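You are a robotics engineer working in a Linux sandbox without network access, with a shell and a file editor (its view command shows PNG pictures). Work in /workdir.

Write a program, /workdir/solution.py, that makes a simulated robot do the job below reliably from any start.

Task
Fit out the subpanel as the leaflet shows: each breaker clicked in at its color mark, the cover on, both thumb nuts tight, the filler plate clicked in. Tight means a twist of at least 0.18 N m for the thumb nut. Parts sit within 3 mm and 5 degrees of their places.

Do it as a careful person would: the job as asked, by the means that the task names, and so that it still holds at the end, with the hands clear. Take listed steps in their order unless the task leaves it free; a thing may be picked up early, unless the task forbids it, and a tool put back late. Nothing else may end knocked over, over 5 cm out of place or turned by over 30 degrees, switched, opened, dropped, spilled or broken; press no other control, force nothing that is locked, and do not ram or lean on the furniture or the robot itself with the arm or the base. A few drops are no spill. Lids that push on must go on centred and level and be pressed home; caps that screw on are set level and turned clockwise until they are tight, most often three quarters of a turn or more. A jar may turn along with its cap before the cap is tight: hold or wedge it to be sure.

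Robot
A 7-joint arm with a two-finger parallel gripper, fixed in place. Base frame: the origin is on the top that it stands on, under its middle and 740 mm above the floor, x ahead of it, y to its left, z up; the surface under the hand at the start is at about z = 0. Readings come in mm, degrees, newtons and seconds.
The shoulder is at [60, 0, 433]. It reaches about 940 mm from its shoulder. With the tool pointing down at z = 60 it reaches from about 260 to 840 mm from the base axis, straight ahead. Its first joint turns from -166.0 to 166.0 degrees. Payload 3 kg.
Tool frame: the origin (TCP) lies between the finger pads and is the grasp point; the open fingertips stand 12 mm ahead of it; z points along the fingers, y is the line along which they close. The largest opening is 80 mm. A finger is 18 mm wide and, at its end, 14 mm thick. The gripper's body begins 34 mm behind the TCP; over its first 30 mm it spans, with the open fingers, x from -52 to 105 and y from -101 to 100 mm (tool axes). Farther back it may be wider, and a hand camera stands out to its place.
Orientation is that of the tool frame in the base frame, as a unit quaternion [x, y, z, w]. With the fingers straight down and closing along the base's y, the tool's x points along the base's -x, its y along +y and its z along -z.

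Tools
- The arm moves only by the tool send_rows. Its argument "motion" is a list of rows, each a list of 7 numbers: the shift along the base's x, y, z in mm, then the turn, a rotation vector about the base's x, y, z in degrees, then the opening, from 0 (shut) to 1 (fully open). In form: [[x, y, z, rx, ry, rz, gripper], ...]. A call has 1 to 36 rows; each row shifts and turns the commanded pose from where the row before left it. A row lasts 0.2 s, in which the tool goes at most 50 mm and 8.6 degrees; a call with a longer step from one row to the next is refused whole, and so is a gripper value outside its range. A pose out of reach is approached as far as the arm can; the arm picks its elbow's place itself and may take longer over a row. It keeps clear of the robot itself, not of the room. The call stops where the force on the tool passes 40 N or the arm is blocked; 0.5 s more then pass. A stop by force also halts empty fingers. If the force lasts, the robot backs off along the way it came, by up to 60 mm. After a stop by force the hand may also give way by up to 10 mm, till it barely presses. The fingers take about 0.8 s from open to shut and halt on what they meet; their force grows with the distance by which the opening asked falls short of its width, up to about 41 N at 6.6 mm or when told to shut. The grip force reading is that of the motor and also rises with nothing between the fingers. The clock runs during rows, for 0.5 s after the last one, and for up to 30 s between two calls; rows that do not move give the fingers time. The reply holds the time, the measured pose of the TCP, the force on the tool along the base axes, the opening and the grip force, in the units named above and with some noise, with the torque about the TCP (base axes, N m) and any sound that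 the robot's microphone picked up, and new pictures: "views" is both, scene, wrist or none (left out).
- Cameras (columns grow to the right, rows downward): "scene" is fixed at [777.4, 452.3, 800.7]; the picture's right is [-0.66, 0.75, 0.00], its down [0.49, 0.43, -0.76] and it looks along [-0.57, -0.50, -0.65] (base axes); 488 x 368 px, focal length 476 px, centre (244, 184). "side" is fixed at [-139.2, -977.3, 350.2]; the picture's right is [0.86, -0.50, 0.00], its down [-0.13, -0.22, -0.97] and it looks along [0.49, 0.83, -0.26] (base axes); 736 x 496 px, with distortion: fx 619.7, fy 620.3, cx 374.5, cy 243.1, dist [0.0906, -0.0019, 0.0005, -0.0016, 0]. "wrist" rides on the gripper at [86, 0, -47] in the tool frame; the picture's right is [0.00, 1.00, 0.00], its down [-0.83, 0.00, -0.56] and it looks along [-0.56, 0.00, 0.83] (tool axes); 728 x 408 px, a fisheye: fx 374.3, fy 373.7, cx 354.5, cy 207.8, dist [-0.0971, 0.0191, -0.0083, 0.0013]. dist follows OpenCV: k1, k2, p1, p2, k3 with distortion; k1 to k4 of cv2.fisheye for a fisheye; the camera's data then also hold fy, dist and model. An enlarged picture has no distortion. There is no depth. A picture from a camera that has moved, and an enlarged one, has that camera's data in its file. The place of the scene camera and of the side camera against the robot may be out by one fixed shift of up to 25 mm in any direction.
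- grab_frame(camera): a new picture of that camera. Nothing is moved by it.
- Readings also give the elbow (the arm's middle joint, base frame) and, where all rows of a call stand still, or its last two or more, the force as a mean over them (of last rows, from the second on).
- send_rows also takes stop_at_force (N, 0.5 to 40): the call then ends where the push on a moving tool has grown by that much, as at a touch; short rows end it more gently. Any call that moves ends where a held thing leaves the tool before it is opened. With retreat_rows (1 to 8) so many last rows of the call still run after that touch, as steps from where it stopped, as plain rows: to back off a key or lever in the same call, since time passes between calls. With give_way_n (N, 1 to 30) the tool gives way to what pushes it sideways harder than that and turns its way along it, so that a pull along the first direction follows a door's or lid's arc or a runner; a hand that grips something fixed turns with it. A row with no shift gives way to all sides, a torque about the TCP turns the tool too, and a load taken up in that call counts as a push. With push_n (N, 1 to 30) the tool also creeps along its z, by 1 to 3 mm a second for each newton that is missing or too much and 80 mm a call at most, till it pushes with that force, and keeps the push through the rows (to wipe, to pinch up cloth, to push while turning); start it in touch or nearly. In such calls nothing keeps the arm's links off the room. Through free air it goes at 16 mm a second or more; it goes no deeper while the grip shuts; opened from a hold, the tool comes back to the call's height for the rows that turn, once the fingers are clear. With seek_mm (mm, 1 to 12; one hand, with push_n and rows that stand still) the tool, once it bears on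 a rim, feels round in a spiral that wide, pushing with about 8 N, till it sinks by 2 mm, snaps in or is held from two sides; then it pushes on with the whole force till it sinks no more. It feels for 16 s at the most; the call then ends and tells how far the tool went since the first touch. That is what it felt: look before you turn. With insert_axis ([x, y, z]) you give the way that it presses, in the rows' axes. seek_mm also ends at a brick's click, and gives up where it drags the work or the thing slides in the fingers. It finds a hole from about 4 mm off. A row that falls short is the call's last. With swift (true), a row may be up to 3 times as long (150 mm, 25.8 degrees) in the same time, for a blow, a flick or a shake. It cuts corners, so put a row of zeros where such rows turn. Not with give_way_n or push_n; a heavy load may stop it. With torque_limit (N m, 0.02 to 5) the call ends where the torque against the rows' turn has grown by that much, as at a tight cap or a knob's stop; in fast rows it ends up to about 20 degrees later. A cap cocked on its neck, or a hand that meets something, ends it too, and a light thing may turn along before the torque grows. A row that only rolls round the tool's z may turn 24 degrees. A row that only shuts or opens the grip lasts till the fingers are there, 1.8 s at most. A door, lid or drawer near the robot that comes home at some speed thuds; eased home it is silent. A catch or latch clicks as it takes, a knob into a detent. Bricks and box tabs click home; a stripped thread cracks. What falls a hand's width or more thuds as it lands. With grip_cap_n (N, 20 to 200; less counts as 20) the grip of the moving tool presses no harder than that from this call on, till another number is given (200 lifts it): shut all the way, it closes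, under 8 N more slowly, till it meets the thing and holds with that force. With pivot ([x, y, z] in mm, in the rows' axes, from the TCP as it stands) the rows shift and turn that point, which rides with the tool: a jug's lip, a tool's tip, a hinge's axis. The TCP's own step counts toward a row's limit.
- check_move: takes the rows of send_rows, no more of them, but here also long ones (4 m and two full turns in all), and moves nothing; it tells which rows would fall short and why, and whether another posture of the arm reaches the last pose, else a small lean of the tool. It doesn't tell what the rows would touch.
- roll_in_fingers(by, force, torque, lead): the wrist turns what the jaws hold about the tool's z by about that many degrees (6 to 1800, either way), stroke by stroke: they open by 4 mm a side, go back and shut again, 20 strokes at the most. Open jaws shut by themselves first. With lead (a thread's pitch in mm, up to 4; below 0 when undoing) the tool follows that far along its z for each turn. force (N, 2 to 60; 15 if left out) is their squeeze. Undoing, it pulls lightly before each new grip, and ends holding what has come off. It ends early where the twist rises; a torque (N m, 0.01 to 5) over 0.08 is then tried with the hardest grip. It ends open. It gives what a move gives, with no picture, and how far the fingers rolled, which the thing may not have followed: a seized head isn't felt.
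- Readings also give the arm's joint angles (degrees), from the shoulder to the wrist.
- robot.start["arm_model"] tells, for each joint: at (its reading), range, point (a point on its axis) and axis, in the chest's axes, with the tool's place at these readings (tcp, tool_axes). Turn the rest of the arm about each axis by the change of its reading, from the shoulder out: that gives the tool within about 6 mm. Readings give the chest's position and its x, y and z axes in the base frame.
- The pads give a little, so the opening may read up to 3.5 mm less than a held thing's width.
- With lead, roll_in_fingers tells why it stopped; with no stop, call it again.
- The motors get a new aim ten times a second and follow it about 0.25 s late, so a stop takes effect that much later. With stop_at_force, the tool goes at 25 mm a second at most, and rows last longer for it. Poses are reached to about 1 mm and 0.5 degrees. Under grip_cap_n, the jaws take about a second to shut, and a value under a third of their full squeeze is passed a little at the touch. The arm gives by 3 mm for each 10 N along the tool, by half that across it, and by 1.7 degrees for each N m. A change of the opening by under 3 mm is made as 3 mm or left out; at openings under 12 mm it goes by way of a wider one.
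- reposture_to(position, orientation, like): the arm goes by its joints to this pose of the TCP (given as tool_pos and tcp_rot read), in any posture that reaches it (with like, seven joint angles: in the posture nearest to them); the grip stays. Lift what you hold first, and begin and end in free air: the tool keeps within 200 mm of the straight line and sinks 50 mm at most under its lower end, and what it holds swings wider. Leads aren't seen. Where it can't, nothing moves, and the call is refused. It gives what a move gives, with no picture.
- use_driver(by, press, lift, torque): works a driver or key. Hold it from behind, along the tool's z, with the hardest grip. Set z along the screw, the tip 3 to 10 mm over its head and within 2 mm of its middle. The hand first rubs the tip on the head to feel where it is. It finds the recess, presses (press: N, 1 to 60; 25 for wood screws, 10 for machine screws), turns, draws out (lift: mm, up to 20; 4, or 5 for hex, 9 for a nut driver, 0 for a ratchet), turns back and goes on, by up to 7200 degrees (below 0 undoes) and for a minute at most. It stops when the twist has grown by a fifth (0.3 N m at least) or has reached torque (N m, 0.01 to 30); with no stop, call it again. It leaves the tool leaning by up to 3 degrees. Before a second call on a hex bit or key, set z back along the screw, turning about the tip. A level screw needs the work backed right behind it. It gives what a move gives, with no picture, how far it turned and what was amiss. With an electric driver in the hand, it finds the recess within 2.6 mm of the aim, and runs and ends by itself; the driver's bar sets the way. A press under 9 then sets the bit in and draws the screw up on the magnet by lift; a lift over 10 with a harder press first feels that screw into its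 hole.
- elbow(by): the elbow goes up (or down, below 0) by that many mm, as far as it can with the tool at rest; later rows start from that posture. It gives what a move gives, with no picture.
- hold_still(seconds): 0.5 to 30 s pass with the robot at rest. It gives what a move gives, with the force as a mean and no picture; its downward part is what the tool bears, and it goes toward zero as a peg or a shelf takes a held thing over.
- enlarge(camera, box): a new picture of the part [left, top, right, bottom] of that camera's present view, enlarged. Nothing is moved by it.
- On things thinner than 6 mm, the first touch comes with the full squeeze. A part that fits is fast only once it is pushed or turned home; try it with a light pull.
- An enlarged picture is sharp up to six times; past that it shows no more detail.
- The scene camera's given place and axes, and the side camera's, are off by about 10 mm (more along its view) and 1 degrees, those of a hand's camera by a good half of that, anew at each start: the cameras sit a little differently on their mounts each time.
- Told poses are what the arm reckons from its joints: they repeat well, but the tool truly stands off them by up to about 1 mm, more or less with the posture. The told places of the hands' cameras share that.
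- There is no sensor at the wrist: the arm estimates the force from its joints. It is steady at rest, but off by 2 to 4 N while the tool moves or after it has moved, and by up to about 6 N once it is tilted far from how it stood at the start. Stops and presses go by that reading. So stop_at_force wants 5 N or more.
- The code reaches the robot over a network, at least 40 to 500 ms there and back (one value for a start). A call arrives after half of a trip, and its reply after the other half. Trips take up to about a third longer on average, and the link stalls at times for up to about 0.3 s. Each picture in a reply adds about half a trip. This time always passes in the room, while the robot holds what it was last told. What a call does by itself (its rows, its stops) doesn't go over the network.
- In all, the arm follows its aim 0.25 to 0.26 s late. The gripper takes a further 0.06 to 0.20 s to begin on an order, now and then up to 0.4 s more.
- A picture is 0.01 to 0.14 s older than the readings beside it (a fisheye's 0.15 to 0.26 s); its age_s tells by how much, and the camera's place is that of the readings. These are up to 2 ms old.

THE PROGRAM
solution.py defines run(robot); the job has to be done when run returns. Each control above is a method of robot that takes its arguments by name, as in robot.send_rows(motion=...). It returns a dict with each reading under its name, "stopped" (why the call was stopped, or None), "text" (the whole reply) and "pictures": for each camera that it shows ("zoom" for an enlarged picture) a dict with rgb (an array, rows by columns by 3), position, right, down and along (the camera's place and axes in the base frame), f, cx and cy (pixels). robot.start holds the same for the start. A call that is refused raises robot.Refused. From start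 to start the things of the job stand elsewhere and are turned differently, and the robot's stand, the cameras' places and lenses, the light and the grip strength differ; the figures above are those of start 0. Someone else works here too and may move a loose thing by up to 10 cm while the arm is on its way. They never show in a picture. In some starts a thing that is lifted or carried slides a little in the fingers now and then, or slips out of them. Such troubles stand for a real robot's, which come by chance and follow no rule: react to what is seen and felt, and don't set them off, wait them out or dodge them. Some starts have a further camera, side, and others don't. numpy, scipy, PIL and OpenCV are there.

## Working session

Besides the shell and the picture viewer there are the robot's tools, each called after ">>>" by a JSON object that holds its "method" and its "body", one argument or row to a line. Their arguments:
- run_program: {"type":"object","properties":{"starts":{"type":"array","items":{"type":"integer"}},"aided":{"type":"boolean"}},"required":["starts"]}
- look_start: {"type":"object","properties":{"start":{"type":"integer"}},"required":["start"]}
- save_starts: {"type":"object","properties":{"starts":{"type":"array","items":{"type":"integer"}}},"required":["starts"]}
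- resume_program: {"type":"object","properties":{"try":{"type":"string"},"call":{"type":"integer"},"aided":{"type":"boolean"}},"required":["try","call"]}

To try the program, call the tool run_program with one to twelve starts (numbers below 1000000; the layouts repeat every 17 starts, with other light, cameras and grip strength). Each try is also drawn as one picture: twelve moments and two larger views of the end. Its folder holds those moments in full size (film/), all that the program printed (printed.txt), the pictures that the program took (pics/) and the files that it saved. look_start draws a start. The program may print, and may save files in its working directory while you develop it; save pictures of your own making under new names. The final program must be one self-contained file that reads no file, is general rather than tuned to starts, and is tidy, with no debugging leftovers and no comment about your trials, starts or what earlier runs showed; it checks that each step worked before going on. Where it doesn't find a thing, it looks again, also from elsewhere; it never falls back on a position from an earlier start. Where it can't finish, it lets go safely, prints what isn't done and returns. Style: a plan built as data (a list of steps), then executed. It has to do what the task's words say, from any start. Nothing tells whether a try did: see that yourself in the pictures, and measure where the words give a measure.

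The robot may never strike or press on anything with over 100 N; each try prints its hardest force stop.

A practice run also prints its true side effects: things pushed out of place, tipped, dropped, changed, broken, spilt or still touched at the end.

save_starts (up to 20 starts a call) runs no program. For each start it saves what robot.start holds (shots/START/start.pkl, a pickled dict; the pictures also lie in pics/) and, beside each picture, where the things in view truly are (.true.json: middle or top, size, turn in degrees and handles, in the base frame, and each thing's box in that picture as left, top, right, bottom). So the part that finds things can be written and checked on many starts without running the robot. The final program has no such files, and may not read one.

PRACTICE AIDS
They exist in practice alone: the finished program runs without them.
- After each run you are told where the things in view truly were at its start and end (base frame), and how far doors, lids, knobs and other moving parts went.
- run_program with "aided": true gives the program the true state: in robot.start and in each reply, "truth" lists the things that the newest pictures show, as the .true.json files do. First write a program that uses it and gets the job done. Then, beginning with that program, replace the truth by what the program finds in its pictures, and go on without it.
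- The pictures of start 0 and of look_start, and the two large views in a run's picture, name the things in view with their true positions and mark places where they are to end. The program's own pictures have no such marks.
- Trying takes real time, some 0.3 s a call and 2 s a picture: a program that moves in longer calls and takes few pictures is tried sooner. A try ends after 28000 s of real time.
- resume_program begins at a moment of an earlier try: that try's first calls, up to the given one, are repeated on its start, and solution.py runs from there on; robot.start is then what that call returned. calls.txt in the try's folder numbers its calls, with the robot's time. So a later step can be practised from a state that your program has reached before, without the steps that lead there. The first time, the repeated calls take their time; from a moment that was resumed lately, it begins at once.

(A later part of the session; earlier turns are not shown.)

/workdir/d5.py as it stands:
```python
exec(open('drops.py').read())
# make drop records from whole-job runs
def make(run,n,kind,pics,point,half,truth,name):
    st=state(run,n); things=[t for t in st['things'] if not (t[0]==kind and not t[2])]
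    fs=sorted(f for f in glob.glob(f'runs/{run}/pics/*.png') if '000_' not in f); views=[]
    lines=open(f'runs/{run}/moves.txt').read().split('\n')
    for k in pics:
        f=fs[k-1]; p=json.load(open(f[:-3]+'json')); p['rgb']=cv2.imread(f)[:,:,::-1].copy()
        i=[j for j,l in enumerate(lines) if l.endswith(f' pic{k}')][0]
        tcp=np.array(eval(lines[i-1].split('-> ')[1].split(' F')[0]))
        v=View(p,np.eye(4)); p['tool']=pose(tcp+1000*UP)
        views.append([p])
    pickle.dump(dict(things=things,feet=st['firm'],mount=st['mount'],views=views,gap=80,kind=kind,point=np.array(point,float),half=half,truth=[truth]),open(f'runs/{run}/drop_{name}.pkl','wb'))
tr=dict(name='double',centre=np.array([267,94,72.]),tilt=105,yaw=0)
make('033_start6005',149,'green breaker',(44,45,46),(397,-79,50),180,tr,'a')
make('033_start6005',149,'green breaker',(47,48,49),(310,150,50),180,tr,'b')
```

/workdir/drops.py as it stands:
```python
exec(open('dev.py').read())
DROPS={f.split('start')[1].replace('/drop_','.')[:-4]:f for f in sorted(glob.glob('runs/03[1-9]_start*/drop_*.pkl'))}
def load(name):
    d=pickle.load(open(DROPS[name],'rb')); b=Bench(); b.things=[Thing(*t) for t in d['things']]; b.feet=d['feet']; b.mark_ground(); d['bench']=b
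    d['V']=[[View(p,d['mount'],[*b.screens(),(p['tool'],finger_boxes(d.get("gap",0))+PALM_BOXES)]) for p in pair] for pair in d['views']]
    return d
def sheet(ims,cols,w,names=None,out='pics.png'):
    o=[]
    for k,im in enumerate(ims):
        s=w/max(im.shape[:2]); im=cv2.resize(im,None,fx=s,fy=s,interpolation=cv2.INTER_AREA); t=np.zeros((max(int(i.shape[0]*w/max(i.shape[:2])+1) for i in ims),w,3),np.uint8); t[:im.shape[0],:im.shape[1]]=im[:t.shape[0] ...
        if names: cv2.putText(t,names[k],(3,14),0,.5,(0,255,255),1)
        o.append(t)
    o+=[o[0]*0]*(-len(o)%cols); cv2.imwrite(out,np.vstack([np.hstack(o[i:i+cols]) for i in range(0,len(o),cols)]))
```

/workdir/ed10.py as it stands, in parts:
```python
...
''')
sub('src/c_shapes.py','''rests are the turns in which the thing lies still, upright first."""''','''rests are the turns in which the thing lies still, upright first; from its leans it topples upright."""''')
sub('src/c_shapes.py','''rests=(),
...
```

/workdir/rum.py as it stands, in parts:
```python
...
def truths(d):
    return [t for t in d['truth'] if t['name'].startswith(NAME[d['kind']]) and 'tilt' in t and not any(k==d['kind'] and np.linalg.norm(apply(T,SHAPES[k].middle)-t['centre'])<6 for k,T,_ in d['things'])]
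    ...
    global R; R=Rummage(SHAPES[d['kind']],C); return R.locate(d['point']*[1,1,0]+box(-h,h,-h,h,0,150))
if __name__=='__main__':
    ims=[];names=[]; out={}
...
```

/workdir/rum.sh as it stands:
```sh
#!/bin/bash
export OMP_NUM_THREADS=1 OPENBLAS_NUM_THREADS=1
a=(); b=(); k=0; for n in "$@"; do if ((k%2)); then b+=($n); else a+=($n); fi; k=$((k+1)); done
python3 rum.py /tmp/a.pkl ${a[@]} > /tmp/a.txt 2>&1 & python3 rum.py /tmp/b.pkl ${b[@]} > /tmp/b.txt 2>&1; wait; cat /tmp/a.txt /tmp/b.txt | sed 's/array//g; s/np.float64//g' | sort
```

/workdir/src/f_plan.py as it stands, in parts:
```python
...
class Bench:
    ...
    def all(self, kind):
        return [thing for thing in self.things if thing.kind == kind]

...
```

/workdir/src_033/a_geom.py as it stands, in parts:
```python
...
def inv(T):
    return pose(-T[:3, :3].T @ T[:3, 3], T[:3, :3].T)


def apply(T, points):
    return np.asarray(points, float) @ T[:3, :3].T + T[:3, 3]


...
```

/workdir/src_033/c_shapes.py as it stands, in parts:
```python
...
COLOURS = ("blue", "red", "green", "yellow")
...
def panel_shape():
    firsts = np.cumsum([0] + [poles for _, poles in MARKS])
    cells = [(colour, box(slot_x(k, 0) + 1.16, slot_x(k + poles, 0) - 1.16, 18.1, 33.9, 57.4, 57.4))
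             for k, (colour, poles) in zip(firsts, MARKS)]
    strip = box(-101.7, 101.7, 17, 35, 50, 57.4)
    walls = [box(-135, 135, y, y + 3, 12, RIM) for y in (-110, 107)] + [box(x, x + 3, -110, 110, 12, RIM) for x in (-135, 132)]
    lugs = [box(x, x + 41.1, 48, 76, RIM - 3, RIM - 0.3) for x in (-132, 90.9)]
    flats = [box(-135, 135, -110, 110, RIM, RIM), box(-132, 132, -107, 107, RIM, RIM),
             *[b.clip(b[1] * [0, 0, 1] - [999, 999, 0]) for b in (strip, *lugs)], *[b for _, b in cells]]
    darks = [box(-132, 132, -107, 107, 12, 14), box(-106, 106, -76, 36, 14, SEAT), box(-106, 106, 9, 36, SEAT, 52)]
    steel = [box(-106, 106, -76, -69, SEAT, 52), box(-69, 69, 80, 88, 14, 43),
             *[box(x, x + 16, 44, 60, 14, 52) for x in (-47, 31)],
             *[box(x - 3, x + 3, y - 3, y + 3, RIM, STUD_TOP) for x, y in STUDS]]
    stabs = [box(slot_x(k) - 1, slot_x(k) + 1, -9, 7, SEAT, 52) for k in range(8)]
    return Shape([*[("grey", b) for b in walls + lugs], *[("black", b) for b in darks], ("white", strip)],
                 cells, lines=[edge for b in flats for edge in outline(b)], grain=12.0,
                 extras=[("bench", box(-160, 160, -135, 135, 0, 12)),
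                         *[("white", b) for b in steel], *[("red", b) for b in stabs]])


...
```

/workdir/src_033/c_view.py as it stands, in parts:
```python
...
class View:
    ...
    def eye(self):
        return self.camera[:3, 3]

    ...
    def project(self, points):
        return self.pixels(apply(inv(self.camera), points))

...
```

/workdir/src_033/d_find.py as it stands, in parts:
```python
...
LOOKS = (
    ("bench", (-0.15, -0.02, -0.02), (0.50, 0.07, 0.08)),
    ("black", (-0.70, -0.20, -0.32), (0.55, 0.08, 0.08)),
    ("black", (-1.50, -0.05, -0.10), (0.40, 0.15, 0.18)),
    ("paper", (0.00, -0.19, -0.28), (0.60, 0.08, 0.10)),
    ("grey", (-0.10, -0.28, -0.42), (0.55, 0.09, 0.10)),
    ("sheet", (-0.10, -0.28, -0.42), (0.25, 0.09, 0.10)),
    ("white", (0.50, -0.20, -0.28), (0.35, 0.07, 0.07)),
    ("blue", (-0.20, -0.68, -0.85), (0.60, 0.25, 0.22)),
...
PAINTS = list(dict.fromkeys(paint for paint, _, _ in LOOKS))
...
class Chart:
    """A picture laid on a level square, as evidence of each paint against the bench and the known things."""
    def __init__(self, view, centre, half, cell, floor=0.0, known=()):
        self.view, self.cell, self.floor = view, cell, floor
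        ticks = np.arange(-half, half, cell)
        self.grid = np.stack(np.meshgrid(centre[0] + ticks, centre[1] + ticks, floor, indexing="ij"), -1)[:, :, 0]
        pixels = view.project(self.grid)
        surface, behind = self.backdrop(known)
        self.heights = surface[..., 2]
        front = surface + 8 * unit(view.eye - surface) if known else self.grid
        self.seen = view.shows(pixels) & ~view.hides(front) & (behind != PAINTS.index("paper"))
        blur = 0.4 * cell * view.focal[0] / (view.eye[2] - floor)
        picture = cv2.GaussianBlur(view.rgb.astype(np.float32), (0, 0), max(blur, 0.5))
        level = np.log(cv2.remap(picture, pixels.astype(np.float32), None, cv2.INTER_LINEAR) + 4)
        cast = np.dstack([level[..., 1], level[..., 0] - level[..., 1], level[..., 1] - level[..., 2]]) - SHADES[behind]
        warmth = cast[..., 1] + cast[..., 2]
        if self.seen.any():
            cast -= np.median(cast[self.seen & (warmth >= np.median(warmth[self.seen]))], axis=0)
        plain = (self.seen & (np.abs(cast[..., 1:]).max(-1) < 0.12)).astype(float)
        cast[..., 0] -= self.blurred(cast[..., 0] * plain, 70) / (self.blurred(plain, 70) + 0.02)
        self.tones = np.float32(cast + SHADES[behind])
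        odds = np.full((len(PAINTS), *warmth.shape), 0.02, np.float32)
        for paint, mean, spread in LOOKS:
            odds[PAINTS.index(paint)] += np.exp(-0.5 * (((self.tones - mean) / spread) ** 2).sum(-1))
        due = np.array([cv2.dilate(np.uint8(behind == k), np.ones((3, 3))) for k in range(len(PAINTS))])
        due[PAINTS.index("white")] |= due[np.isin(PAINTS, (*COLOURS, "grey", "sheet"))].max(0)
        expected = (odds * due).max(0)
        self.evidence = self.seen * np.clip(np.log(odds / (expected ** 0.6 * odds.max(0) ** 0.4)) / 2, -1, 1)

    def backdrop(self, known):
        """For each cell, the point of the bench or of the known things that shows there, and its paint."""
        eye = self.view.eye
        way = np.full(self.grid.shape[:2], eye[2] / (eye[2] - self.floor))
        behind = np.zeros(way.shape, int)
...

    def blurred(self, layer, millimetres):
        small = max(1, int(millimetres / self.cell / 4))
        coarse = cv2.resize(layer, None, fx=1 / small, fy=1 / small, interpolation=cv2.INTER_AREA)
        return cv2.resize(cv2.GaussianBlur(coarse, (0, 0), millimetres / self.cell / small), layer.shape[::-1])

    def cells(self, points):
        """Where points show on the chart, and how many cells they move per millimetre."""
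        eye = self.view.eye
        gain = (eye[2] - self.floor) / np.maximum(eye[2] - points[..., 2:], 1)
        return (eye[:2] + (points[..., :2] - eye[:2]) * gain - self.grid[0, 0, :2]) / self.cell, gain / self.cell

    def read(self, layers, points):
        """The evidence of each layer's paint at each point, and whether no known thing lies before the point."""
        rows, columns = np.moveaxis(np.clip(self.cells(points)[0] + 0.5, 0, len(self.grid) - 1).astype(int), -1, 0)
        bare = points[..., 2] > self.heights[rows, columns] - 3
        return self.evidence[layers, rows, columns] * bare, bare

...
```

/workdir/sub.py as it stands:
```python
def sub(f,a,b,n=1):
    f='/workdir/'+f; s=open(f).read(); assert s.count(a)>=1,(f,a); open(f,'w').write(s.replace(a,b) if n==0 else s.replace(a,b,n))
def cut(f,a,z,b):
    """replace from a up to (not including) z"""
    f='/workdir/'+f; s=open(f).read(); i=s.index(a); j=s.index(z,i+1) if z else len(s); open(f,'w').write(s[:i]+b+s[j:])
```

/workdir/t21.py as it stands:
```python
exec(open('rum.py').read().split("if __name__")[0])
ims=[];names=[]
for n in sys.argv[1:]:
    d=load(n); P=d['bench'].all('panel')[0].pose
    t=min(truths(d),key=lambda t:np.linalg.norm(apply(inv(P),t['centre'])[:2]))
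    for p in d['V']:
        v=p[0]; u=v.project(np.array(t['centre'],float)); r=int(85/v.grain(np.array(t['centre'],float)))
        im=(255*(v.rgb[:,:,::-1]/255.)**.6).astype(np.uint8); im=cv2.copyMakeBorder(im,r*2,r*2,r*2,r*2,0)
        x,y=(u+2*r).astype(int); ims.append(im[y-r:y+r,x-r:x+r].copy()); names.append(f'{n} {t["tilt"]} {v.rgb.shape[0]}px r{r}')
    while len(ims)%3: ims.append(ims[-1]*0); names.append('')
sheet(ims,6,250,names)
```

View /workdir/pics.png

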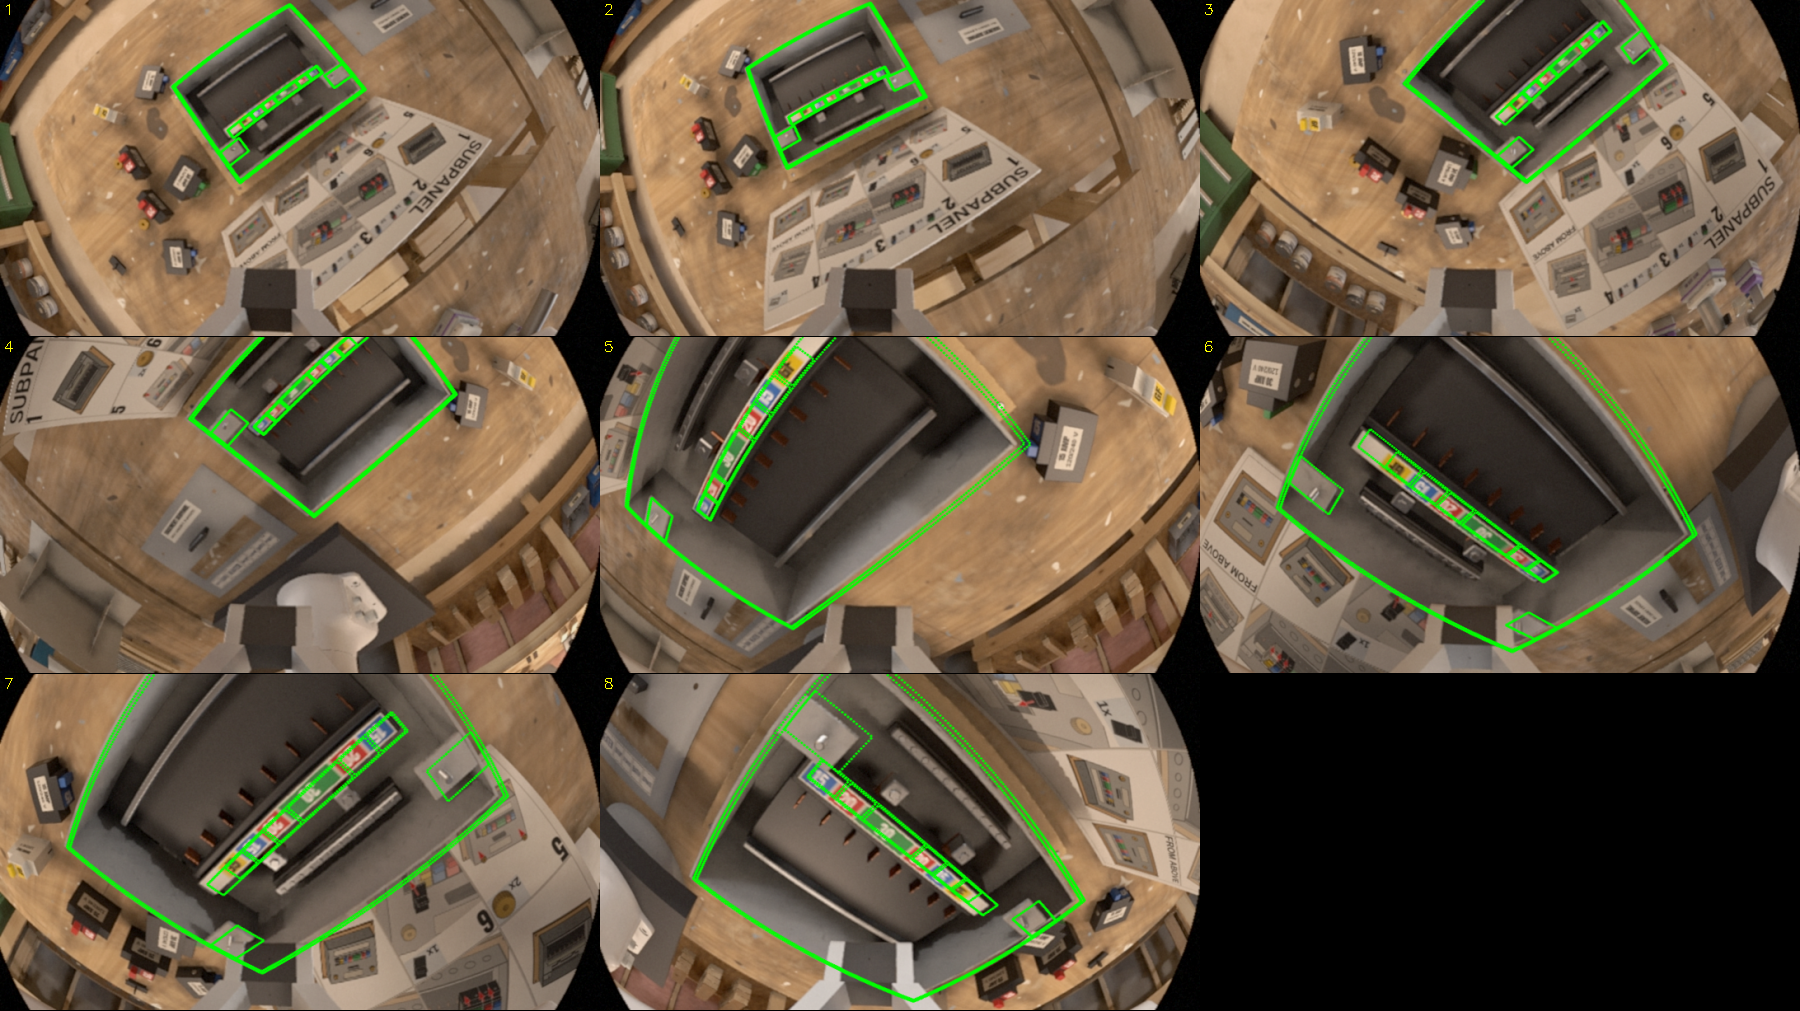

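```bash
cd /workdir && sed -i "s/things=\[t for t in st\['things'\]/things=[t[:3] for t in st['things']/" d5.py && python3 d5.py && python3 t21.py 6005.a 6005.b 5014.5 5015.3 5020.8 5021.6 5023.7 5015.6
```

```text
Traceback (most recent call last):
  File "/workdir/t21.py", line 11, in <module>
    sheet(ims,6,250,names)
    ~~~~~^^^^^^^^^^^^^^^^^
  File "<string>", line 10, in sheet
cv2.error: OpenCV(4.12.0) /io/opencv/modules/imgproc/src/resize.cpp:4208: error: (-215:Assertion failed) !ssize.empty() in function 'resize'
```

View /workdir/pics.png

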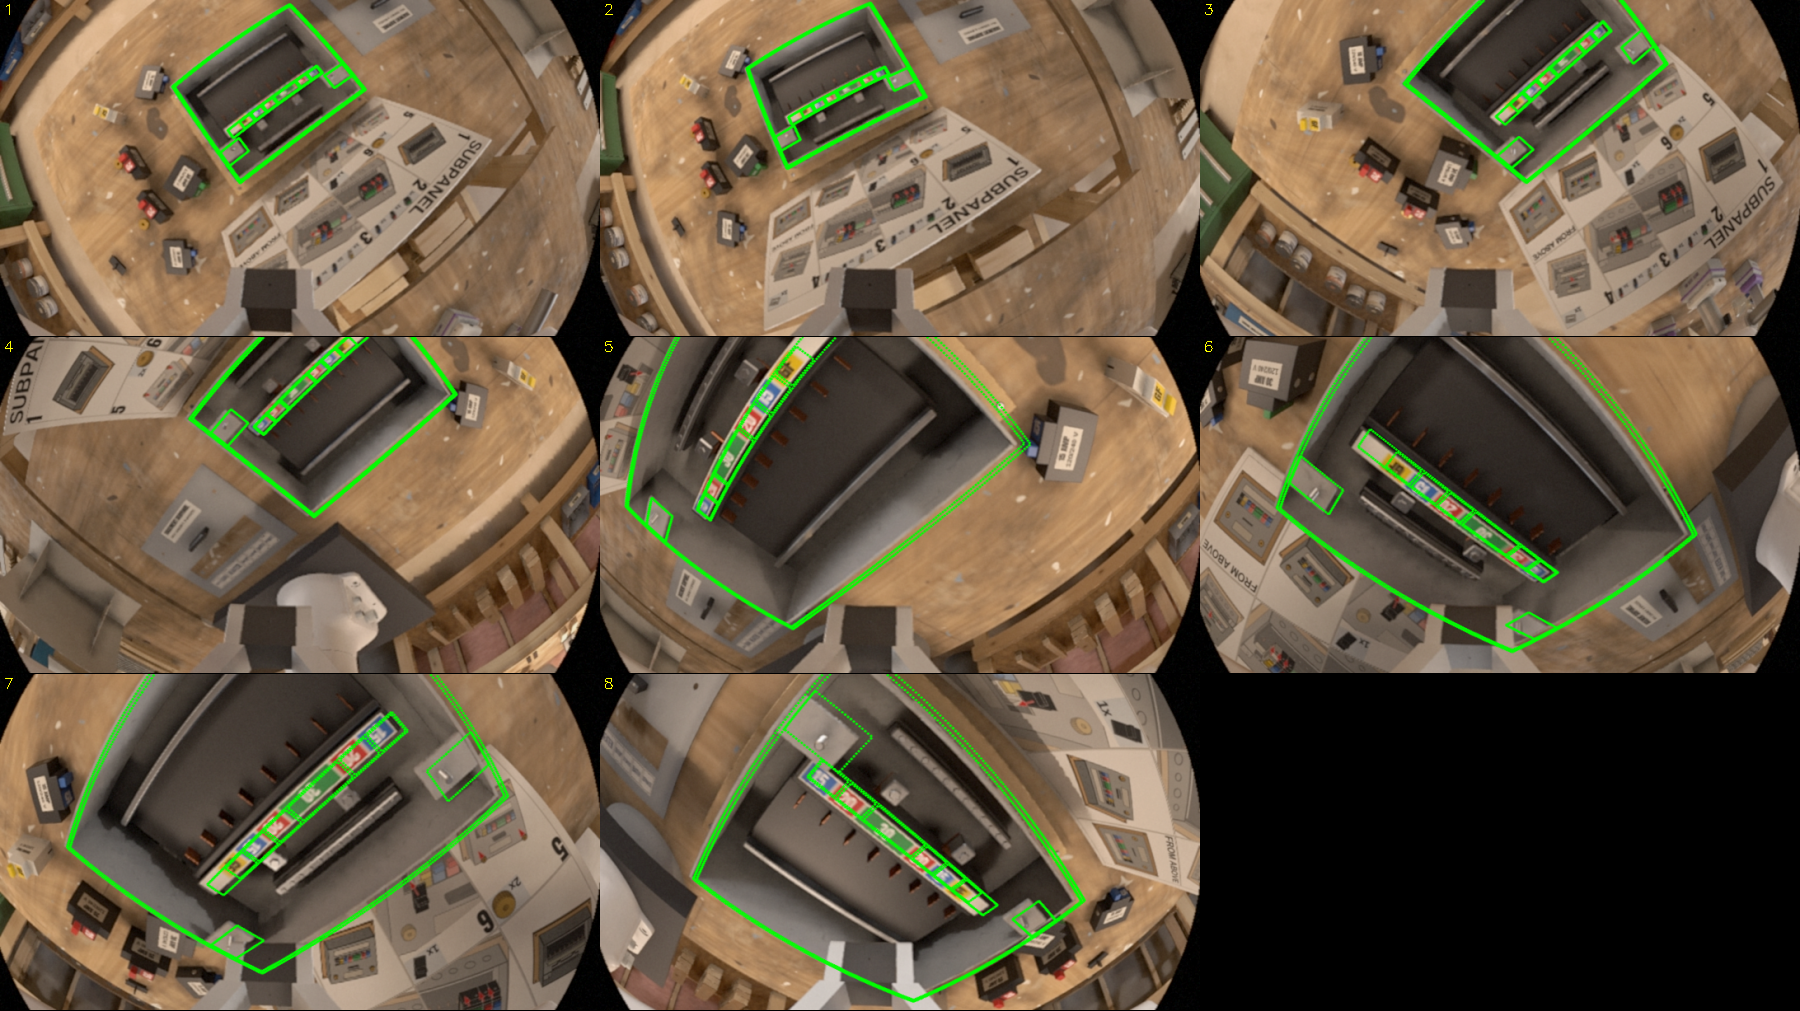

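```bash
cd /workdir && rm pics.png; python3 t21.py 6005.b 5014.5 5015.3 5020.8 5021.6 5023.7 5015.6 5018.1 && ls -la pics.png
```

```text
Traceback (most recent call last):
  File "/workdir/t21.py", line 11, in <module>
    sheet(ims,6,250,names)
    ~~~~~^^^^^^^^^^^^^^^^^
  File "<string>", line 10, in sheet
cv2.error: OpenCV(4.12.0) /io/opencv/modules/imgproc/src/resize.cpp:4208: error: (-215:Assertion failed) !ssize.empty() in function 'resize'
```

```bash
cd /workdir && ls runs/033_start6005/pics | sed -n 48,62p | tr '\n' ' '; ls runs/033_start6005/pics/*.png | wc -l; grep -c pic runs/033_start6005/moves.txt; python3 - <<'E'
exec(open('drops.py').read())
for n in ('6005.a','6005.b'):
    d=load(n)
    for p in d['V']: print(n,p[0].eye.round(),p[0].rgb.shape,p[0].project(np.array([267,94,72.])))
E
```

```text
069_zoom.png 080_zoom.json 080_zoom.png 091_zoom.json 091_zoom.png 1004_zoom.json 1004_zoom.png 1011_zoom.json 1011_zoom.png 1019_zoom.json 1019_zoom.png 1031_zoom.json 1031_zoom.png 1040_zoom.json 1040_zoom.png 402
399
6005.a [402. -88. 554.] (728, 728, 3) [1343.88  103.21]
6005.a [ 328. -168.  173.] (728, 728, 3) [-666.    909.19]
6005.a [ 354. -203.  139.] (728, 728, 3) [428.53 522.79]
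6005.b [ 214. -123.  152.] (728, 728, 3) [2448.66  230.44]
6005.b [ 368. -134.  246.] (728, 728, 3) [638.49 323.81]
6005.b [275. -79. 172.] (728, 728, 3) [ 3313.17 -2351.66]
```

```bash
cd /workdir && sed -i "s|fs=sorted(f for f in glob.glob(f'runs/{run}/pics/\*.png') if '000_' not in f)|fs=sorted((f for f in glob.glob(f'runs/{run}/pics/*.png') if '/000_' not in f),key=lambda f:int(f.split('/')[-1].split('_')[0]))|" d5.py dev.py cal.py && python3 d5.py && python3 t21.py 6005.b 5014.5 5015.3 5020.8 5021.6 5023.7 5015.6 5018.1 && ls -la pics.png
```

```text
-rw-r--r-- 1 agent agent 2457147 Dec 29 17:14 pics.png
```

View /workdir/pics.png

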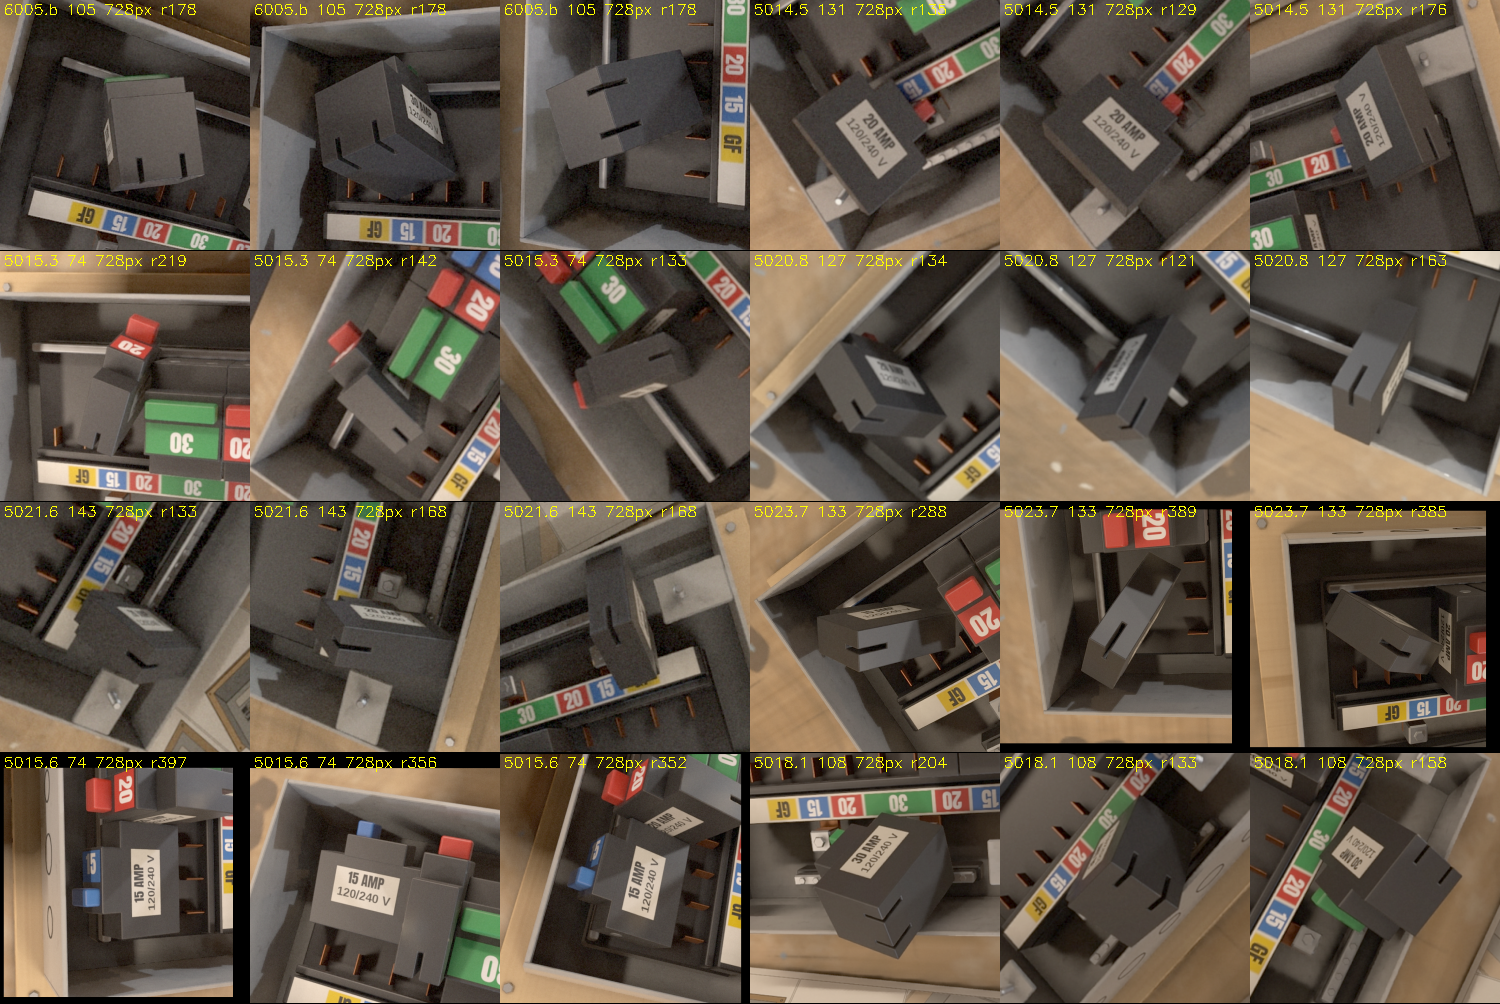

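```bash
cd /workdir && cat > cases.txt <<'E'
5000.1 5002.1 5002.2 5002.3 5003.1 5003.2 5005.1 5008.1 5008.2 5008.3 5009.1 5009.2 5011.2 5011.3 5012.3 5012.4 5014.1 5014.2 5014.3 5014.4 5014.5 5014.6 5014.7 5014.8 5015.1 5015.2 5015.3 5015.4 5015.5 5015.6 5015.8 5018.1 5018.2 5020.7 5020.8 5020.9 5020.10 5021.1 5021.2 5021.5 5021.6 5021.8 5021.16 5023.1 5023.2 5023.5 5023.6 5023.7 6005.a 6005.b
E
time ./rum.sh $(cat cases.txt) | sed 's/ breaker */ /' | paste - - | cut -c1-220
```

```text
5000.1 blue 10.2s ev   3679 share 0.23 sup 0.37 tilt  95 (94, ([-0.2, -0.6,  0.1])) 	5002.1 green 10.6s ev  11500 share 0.42 sup 0.39 tilt  16 (16, ([ 0.5, -0.9, -0.3])) 
5002.2 red 9.3s ev    284 share 0.03 sup 0.21 tilt 122 (90, ([143.4, -20.1, -33.7])) 	5002.3 blue 7.4s ev   3045 share 0.18 sup 0.46 tilt  71 (71, ([0.4, 0.6, 1. ])) 
5003.1 red 10.2s ev   3405 share 0.20 sup 0.47 tilt  80 (79, ([-1.2,  0.3,  0.5])) 	5003.2 blue 7.1s ev   2492 share 0.15 sup 0.44 tilt  28 (28, ([-0.5, -0.3,  0.6])) 
5005.1 red 7.8s ev   5682 share 0.37 sup 0.30 tilt   9 (11, ([ 0.5,  0.1, -1.5])) 	5008.1 blue 7.3s ev    844 share 0.11 sup 0.31 tilt  91 (90, ([ 0.2, -0.9, -3.2])) 
5008.2 red 7.5s ev   1328 share 0.16 sup 0.19 tilt 128 (90, ([-39.1, -83. , -30.3])) 	5008.3 green 9.3s ev   7233 share 0.27 sup 0.31 tilt  69 (69, ([ 0.9, -1.3, -1.9])) 
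5009.1 red 7.8s ev   5629 share 0.32 sup 0.37 tilt  49 (48, ([0.2, 0.9, 1. ])) 	5009.2 green 10.4s ev    242 share 0.01 sup 0.11 tilt 114 (137, ([123. ,  95.1, -28.2])) 
5011.2 blue 8.0s ev   2507 share 0.16 sup 0.36 tilt  91 (91, ([-0.8, -1.5,  2.2])) 	5011.3 yellow 8.1s ev   4277 share 0.26 sup 0.31 tilt  81 (79, ([-0.5, -1. ,  1. ])) 
5012.3 red 6.9s ev   1221 share 0.10 sup 0.29 tilt 119 (90, ([136.6, -90.4, -25.5])) 	5012.4 red 10.3s ev    119 share 0.01 sup 0.15 tilt 154 (90, ([ 110. , -109.3,  -18.8])) 
5014.1 green 10.2s ev   9731 share 0.39 sup 0.31 tilt  49 (49, ([ 1.4, -1.2,  0.2])) 	5014.2 green 11.0s ev   9780 share 0.37 sup 0.39 tilt  48 (49, ([ 0.4, -0.9,  0.6])) 
5014.3 red 7.3s ev   1323 share 0.19 sup 0.24 tilt 138 (131, ([-43.9, -58.3,  -2.2])) 	5014.4 red 7.9s ev    704 share 0.08 sup 0.18 tilt 129 (131, ([-18.6, -52.4, -13. ])) 
5014.5 red 8.3s ev   1478 share 0.10 sup 0.35 tilt 132 (131, ([ 1.5, -0.8,  0.9])) 	5014.6 red 8.3s ev    303 share 0.03 sup 0.47 tilt 134 (131, ([ 39. ,  89.5, -10.6])) 
5014.7 blue 9.1s ev   6908 share 0.45 sup 0.27 tilt  21 (21, ([-3.6, -1.2,  0.3])) 	5014.8 blue 11.2s ev   6415 share 0.43 sup 0.47 tilt  22 (21, ([ 0.6, -0. ,  0.9])) 
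5015.1 red 9.1s ev   2194 share 0.20 sup 0.20 tilt  69 (74, ([-2.4,  4. , -4.8])) 	5015.2 red 6.3s ev    475 share 0.12 sup 0.23 tilt 148 (74, ([-32.7,  77.9, -11.9])) 
5015.3 red 7.8s ev    853 share 0.08 sup 0.23 tilt  80 (74, ([ -2.6,  -0.7, -11. ])) 	5015.4 red 11.4s ev    927 share 0.09 sup 0.25 tilt  76 (74, ([ -4.7,  -0.5, -18.3])) 
5015.5 blue 7.9s ev   2885 share 0.18 sup 0.40 tilt  75 (74, ([1.1, 0.1, 0.7])) 	5015.6 blue 9.1s ev   1420 share 0.08 sup 0.44 tilt  74 (74, ([ 0.6, -0.9,  1. ])) 
5015.8 blue 11.0s ev   1470 share 0.09 sup 0.46 tilt  74 (74, ([ 0.5, -0.8,  1. ])) 	5018.1 green 10.4s ev   2651 share 0.15 sup 0.40 tilt 108 (108, ([-0.2, -0.5, -0.7])) 
5018.2 green 12.9s ev   3942 share 0.22 sup 0.46 tilt 108 (108, ([ 0.2, -0.1, -0.2])) 	5020.10 red 12.0s ev   9419 share 0.57 sup 0.31 tilt  90 (87, ([  44.3, -162.3,  -23.1])) 
5020.7 red 7.6s ev   1115 share 0.14 sup 0.16 tilt 145 (127, ([ 64.6,   6.4, -21.7])) 	5020.8 red 8.2s ev   1030 share 0.13 sup 0.14 tilt 128 (127, ([ 59.8,  11.5, -19.3])) 
5020.9 red 8.1s ev   8443 share 0.50 sup 0.30 tilt  90 (87, ([  44. , -161.8,  -19.8])) 	5021.1 red 8.1s ev   3017 share 0.19 sup 0.31 tilt  93 (93, ([ 0.3, -1.8,  3.1])) 
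5021.16 red 7.6s ev   6157 share 0.44 sup 0.14 tilt 136 (167, ([-32.6, 363.1, -68.6])) 	5021.2 red 9.6s ev   3070 share 0.18 sup 0.46 tilt  93 (93, ([ 0.5, -0.8,  0.1])) 
5021.5 red 7.7s ev   1519 share 0.22 sup 0.23 tilt 165 (143, ([-14.1, -26.9, -20.9])) 	5021.6 red 7.2s ev    945 share 0.11 sup 0.35 tilt 160 (143, ([-42.8, -54.8, -38. ])) 
5021.8 red 7.2s ev   5203 share 0.55 sup 0.15 tilt 148 (143, ([ -8. , 265.8, -17.8])) 	5023.1 red 10.5s ev   7749 share 0.52 sup 0.42 tilt   0 (0, ([ 0.4, -0.3, -1.5])) 
5023.2 red 9.7s ev   8323 share 0.56 sup 0.45 tilt   0 (0, ([0.3, 0.3, 0.5])) 	5023.5 blue 10.6s ev   3386 share 0.24 sup 0.18 tilt  52 (133, ([-1.8, -2.9, 14. ])) 
5023.6 blue 9.2s ev   3091 share 0.22 sup 0.22 tilt  47 (133, ([-3.8, -1.1, 17.4])) 	5023.7 blue 11.9s ev   4414 share 0.36 sup 0.24 tilt  55 (133, ([-7.2, -5.2, 19.4])) 
6005.a green 9.3s ev    545 share 0.03 sup 0.21 tilt  99 (105, ([-3.3,  4.4, 14.7])) 	6005.b green 10.7s ev    400 share 0.03 sup 0.24 tilt 114 (105, ([-30.2, -48.5, -29. ])) 
real	3m52.377s
user	7m26.392s
sys	0m8.625s
```

```bash
cd /workdir && cat > ev1.py <<'E'
exec(open('rum.py').read().split("if __name__")[0])
rows=[]
for n in sys.argv[1:]:
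    d=load(n); h=d['half']; P=d['bench'].all('panel')[0].pose
    t=min(truths(d),key=lambda t:np.linalg.norm(apply(inv(P),t['centre'])[:2])); row=[]
    for p in d['V']:
        c=Chart(p[0],d['point'],h+40,h/90,d['point'][2],d['bench'].things)
        im=cv2.remap(c.view.rgb,c.view.project(c.grid).astype(np.float32),None,cv2.INTER_LINEAR); im=(255*(im[:,:,::-1]/255.)**.6).astype(np.uint8)
        col=d['kind'].split()[0]
        e=np.dstack([np.maximum(0,c.evidence[PAINTS.index('black')]),np.maximum(0,c.evidence[PAINTS.index('white')]),np.maximum(0,c.evidence[PAINTS.index(col)])])
        e=(e*255).astype(np.uint8); e[~c.seen]=60
        m=c.cells(np.array(t['centre'],float))[0]; r=int(110/c.cell)
        for x in (im,e):
            x=cv2.copyMakeBorder(x,3*r,3*r,3*r,3*r,0); a,b=(m+3*r).astype(int); row.append(cv2.resize(x[a-r:a+r,b-r:b+r],(220,220)))
    row+=[row[0]*0]*(6-len(row)); row=np.hstack(row); cv2.putText(row,n,(3,14),0,.5,(0,255,255),1); rows.append(row)
cv2.imwrite('pics.png',np.vstack(rows))
E
rm -f pics.png; python3 ev1.py 6005.b 5014.6 5015.4 5020.8 5023.7 && ls pics.png
```

```text
pics.png
```

View /workdir/pics.png

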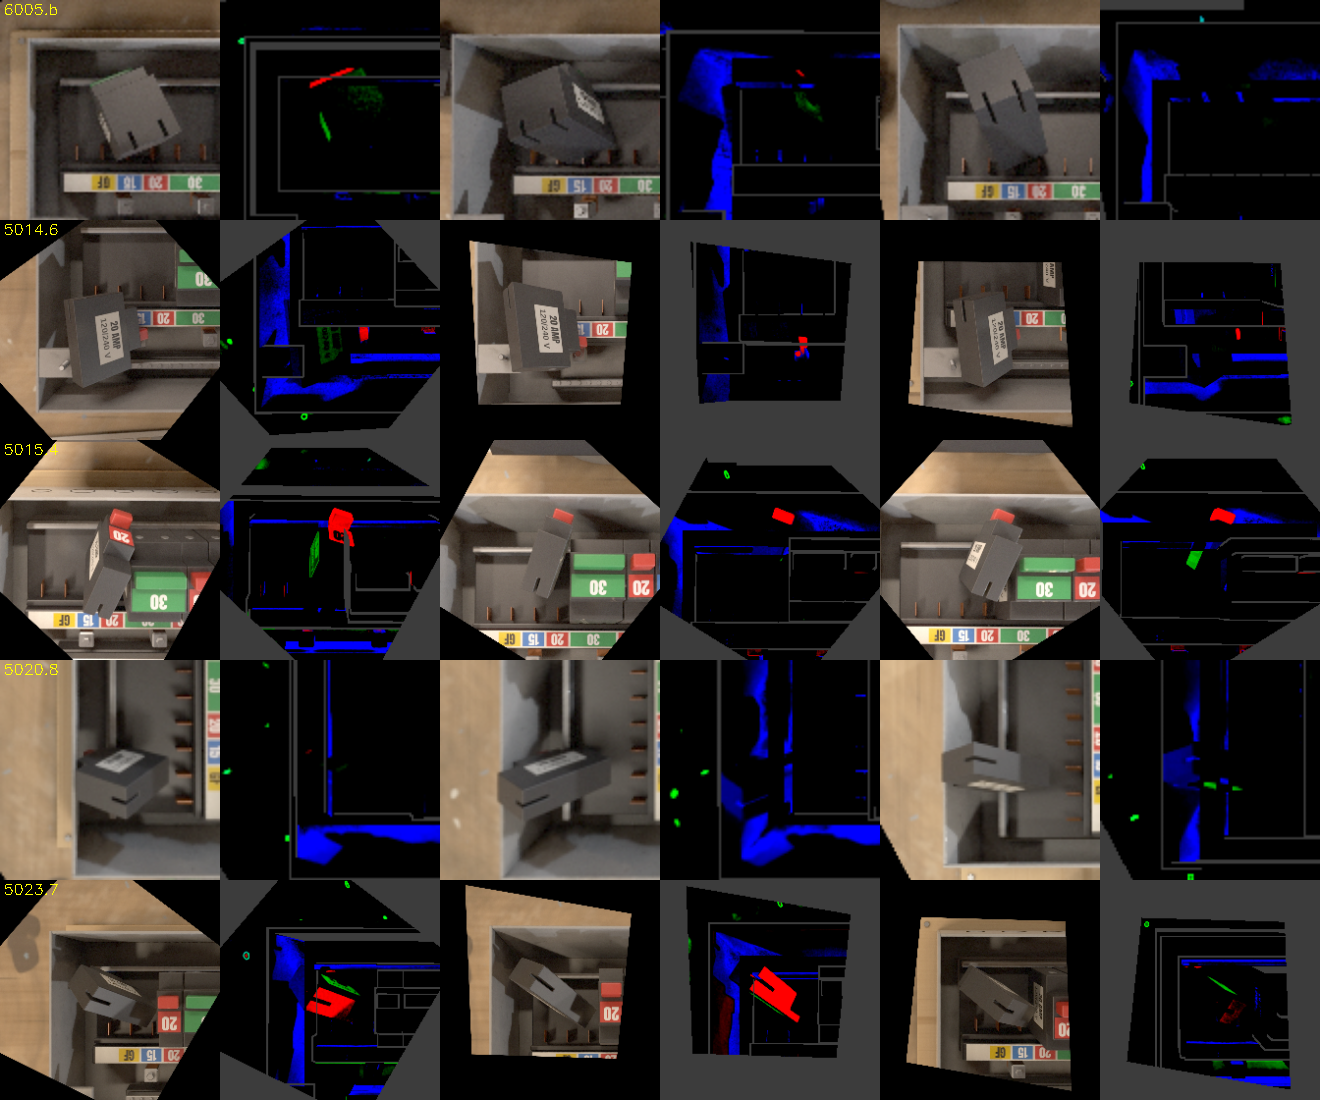

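```bash
cd /workdir && cp src/d_find.py /tmp/d_find_old.py && cp src/c_shapes.py /tmp/c_shapes_old.py && cat > ed13.py <<'E'
from sub import sub,cut
f='src/d_find.py'
sub(f,'''    ("white", (0.50''','''    ("sheen", (0.00, -0.36, -0.55), (0.60, 0.09, 0.12)),
    ("white", (0.50''')
cut(f,'''        due = np.array([cv2.dilate''','''        self.evidence =''','''        due = np.array([cv2.dilate(np.uint8(behind == k), np.ones((3, 3))) for k in range(len(PAINTS))])
        if known:
            label = self.standing_out(level[..., 1]) * np.exp(-0.5 * (((self.tones - LABEL)[..., 1:] / 0.16) ** 2).sum(-1))
            odds = np.maximum(odds * (1 - label), 0.02)
            odds[PAINTS.index("white")] += label
            for paint, others in LOOK_ALIKES.items():
                due[PAINTS.index(paint)] |= due[np.isin(PAINTS, others)].max(0)
        expected = (odds * due).max(0)
''')
sub(f,'''WORTH = ''','''LABEL = next(mean for name, mean, _ in LOOKS if name == "white")
# Paints that are no surprise where one of the others is due, by print, shade or the light of a window.
LOOK_ALIKES = {"white": (*COLOURS, "grey", "sheet"), "sheen": ("black", "grey"), "black": ("grey",)}
WORTH = ''')
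sub(f,'''    def blurred(self''','''    def standing_out(self, brightness):
        """From 0 to 1, how clearly each cell lies in a bright patch the size of a label, print and all."""
        def window(millimetres):
            return np.ones((int(millimetres / self.cell) | 1,) * 2)

        unprinted = cv2.morphologyEx(brightness, cv2.MORPH_CLOSE, window(6))
        return np.clip((cv2.morphologyEx(unprinted, cv2.MORPH_TOPHAT, window(40)) - 0.6) / 0.5, 0, 1)

    def blurred(self''')
sub('src/c_shapes.py','''*[("white", b) for b in steel]''','''*[("grey", b) for b in steel]''')
E
PYTHONPATH=. python3 ed13.py && rm -f pics.png; python3 ev1.py 6005.b 5014.6 5015.4 5020.8 5023.7 && ls pics.png
```

```text
pics.png
```

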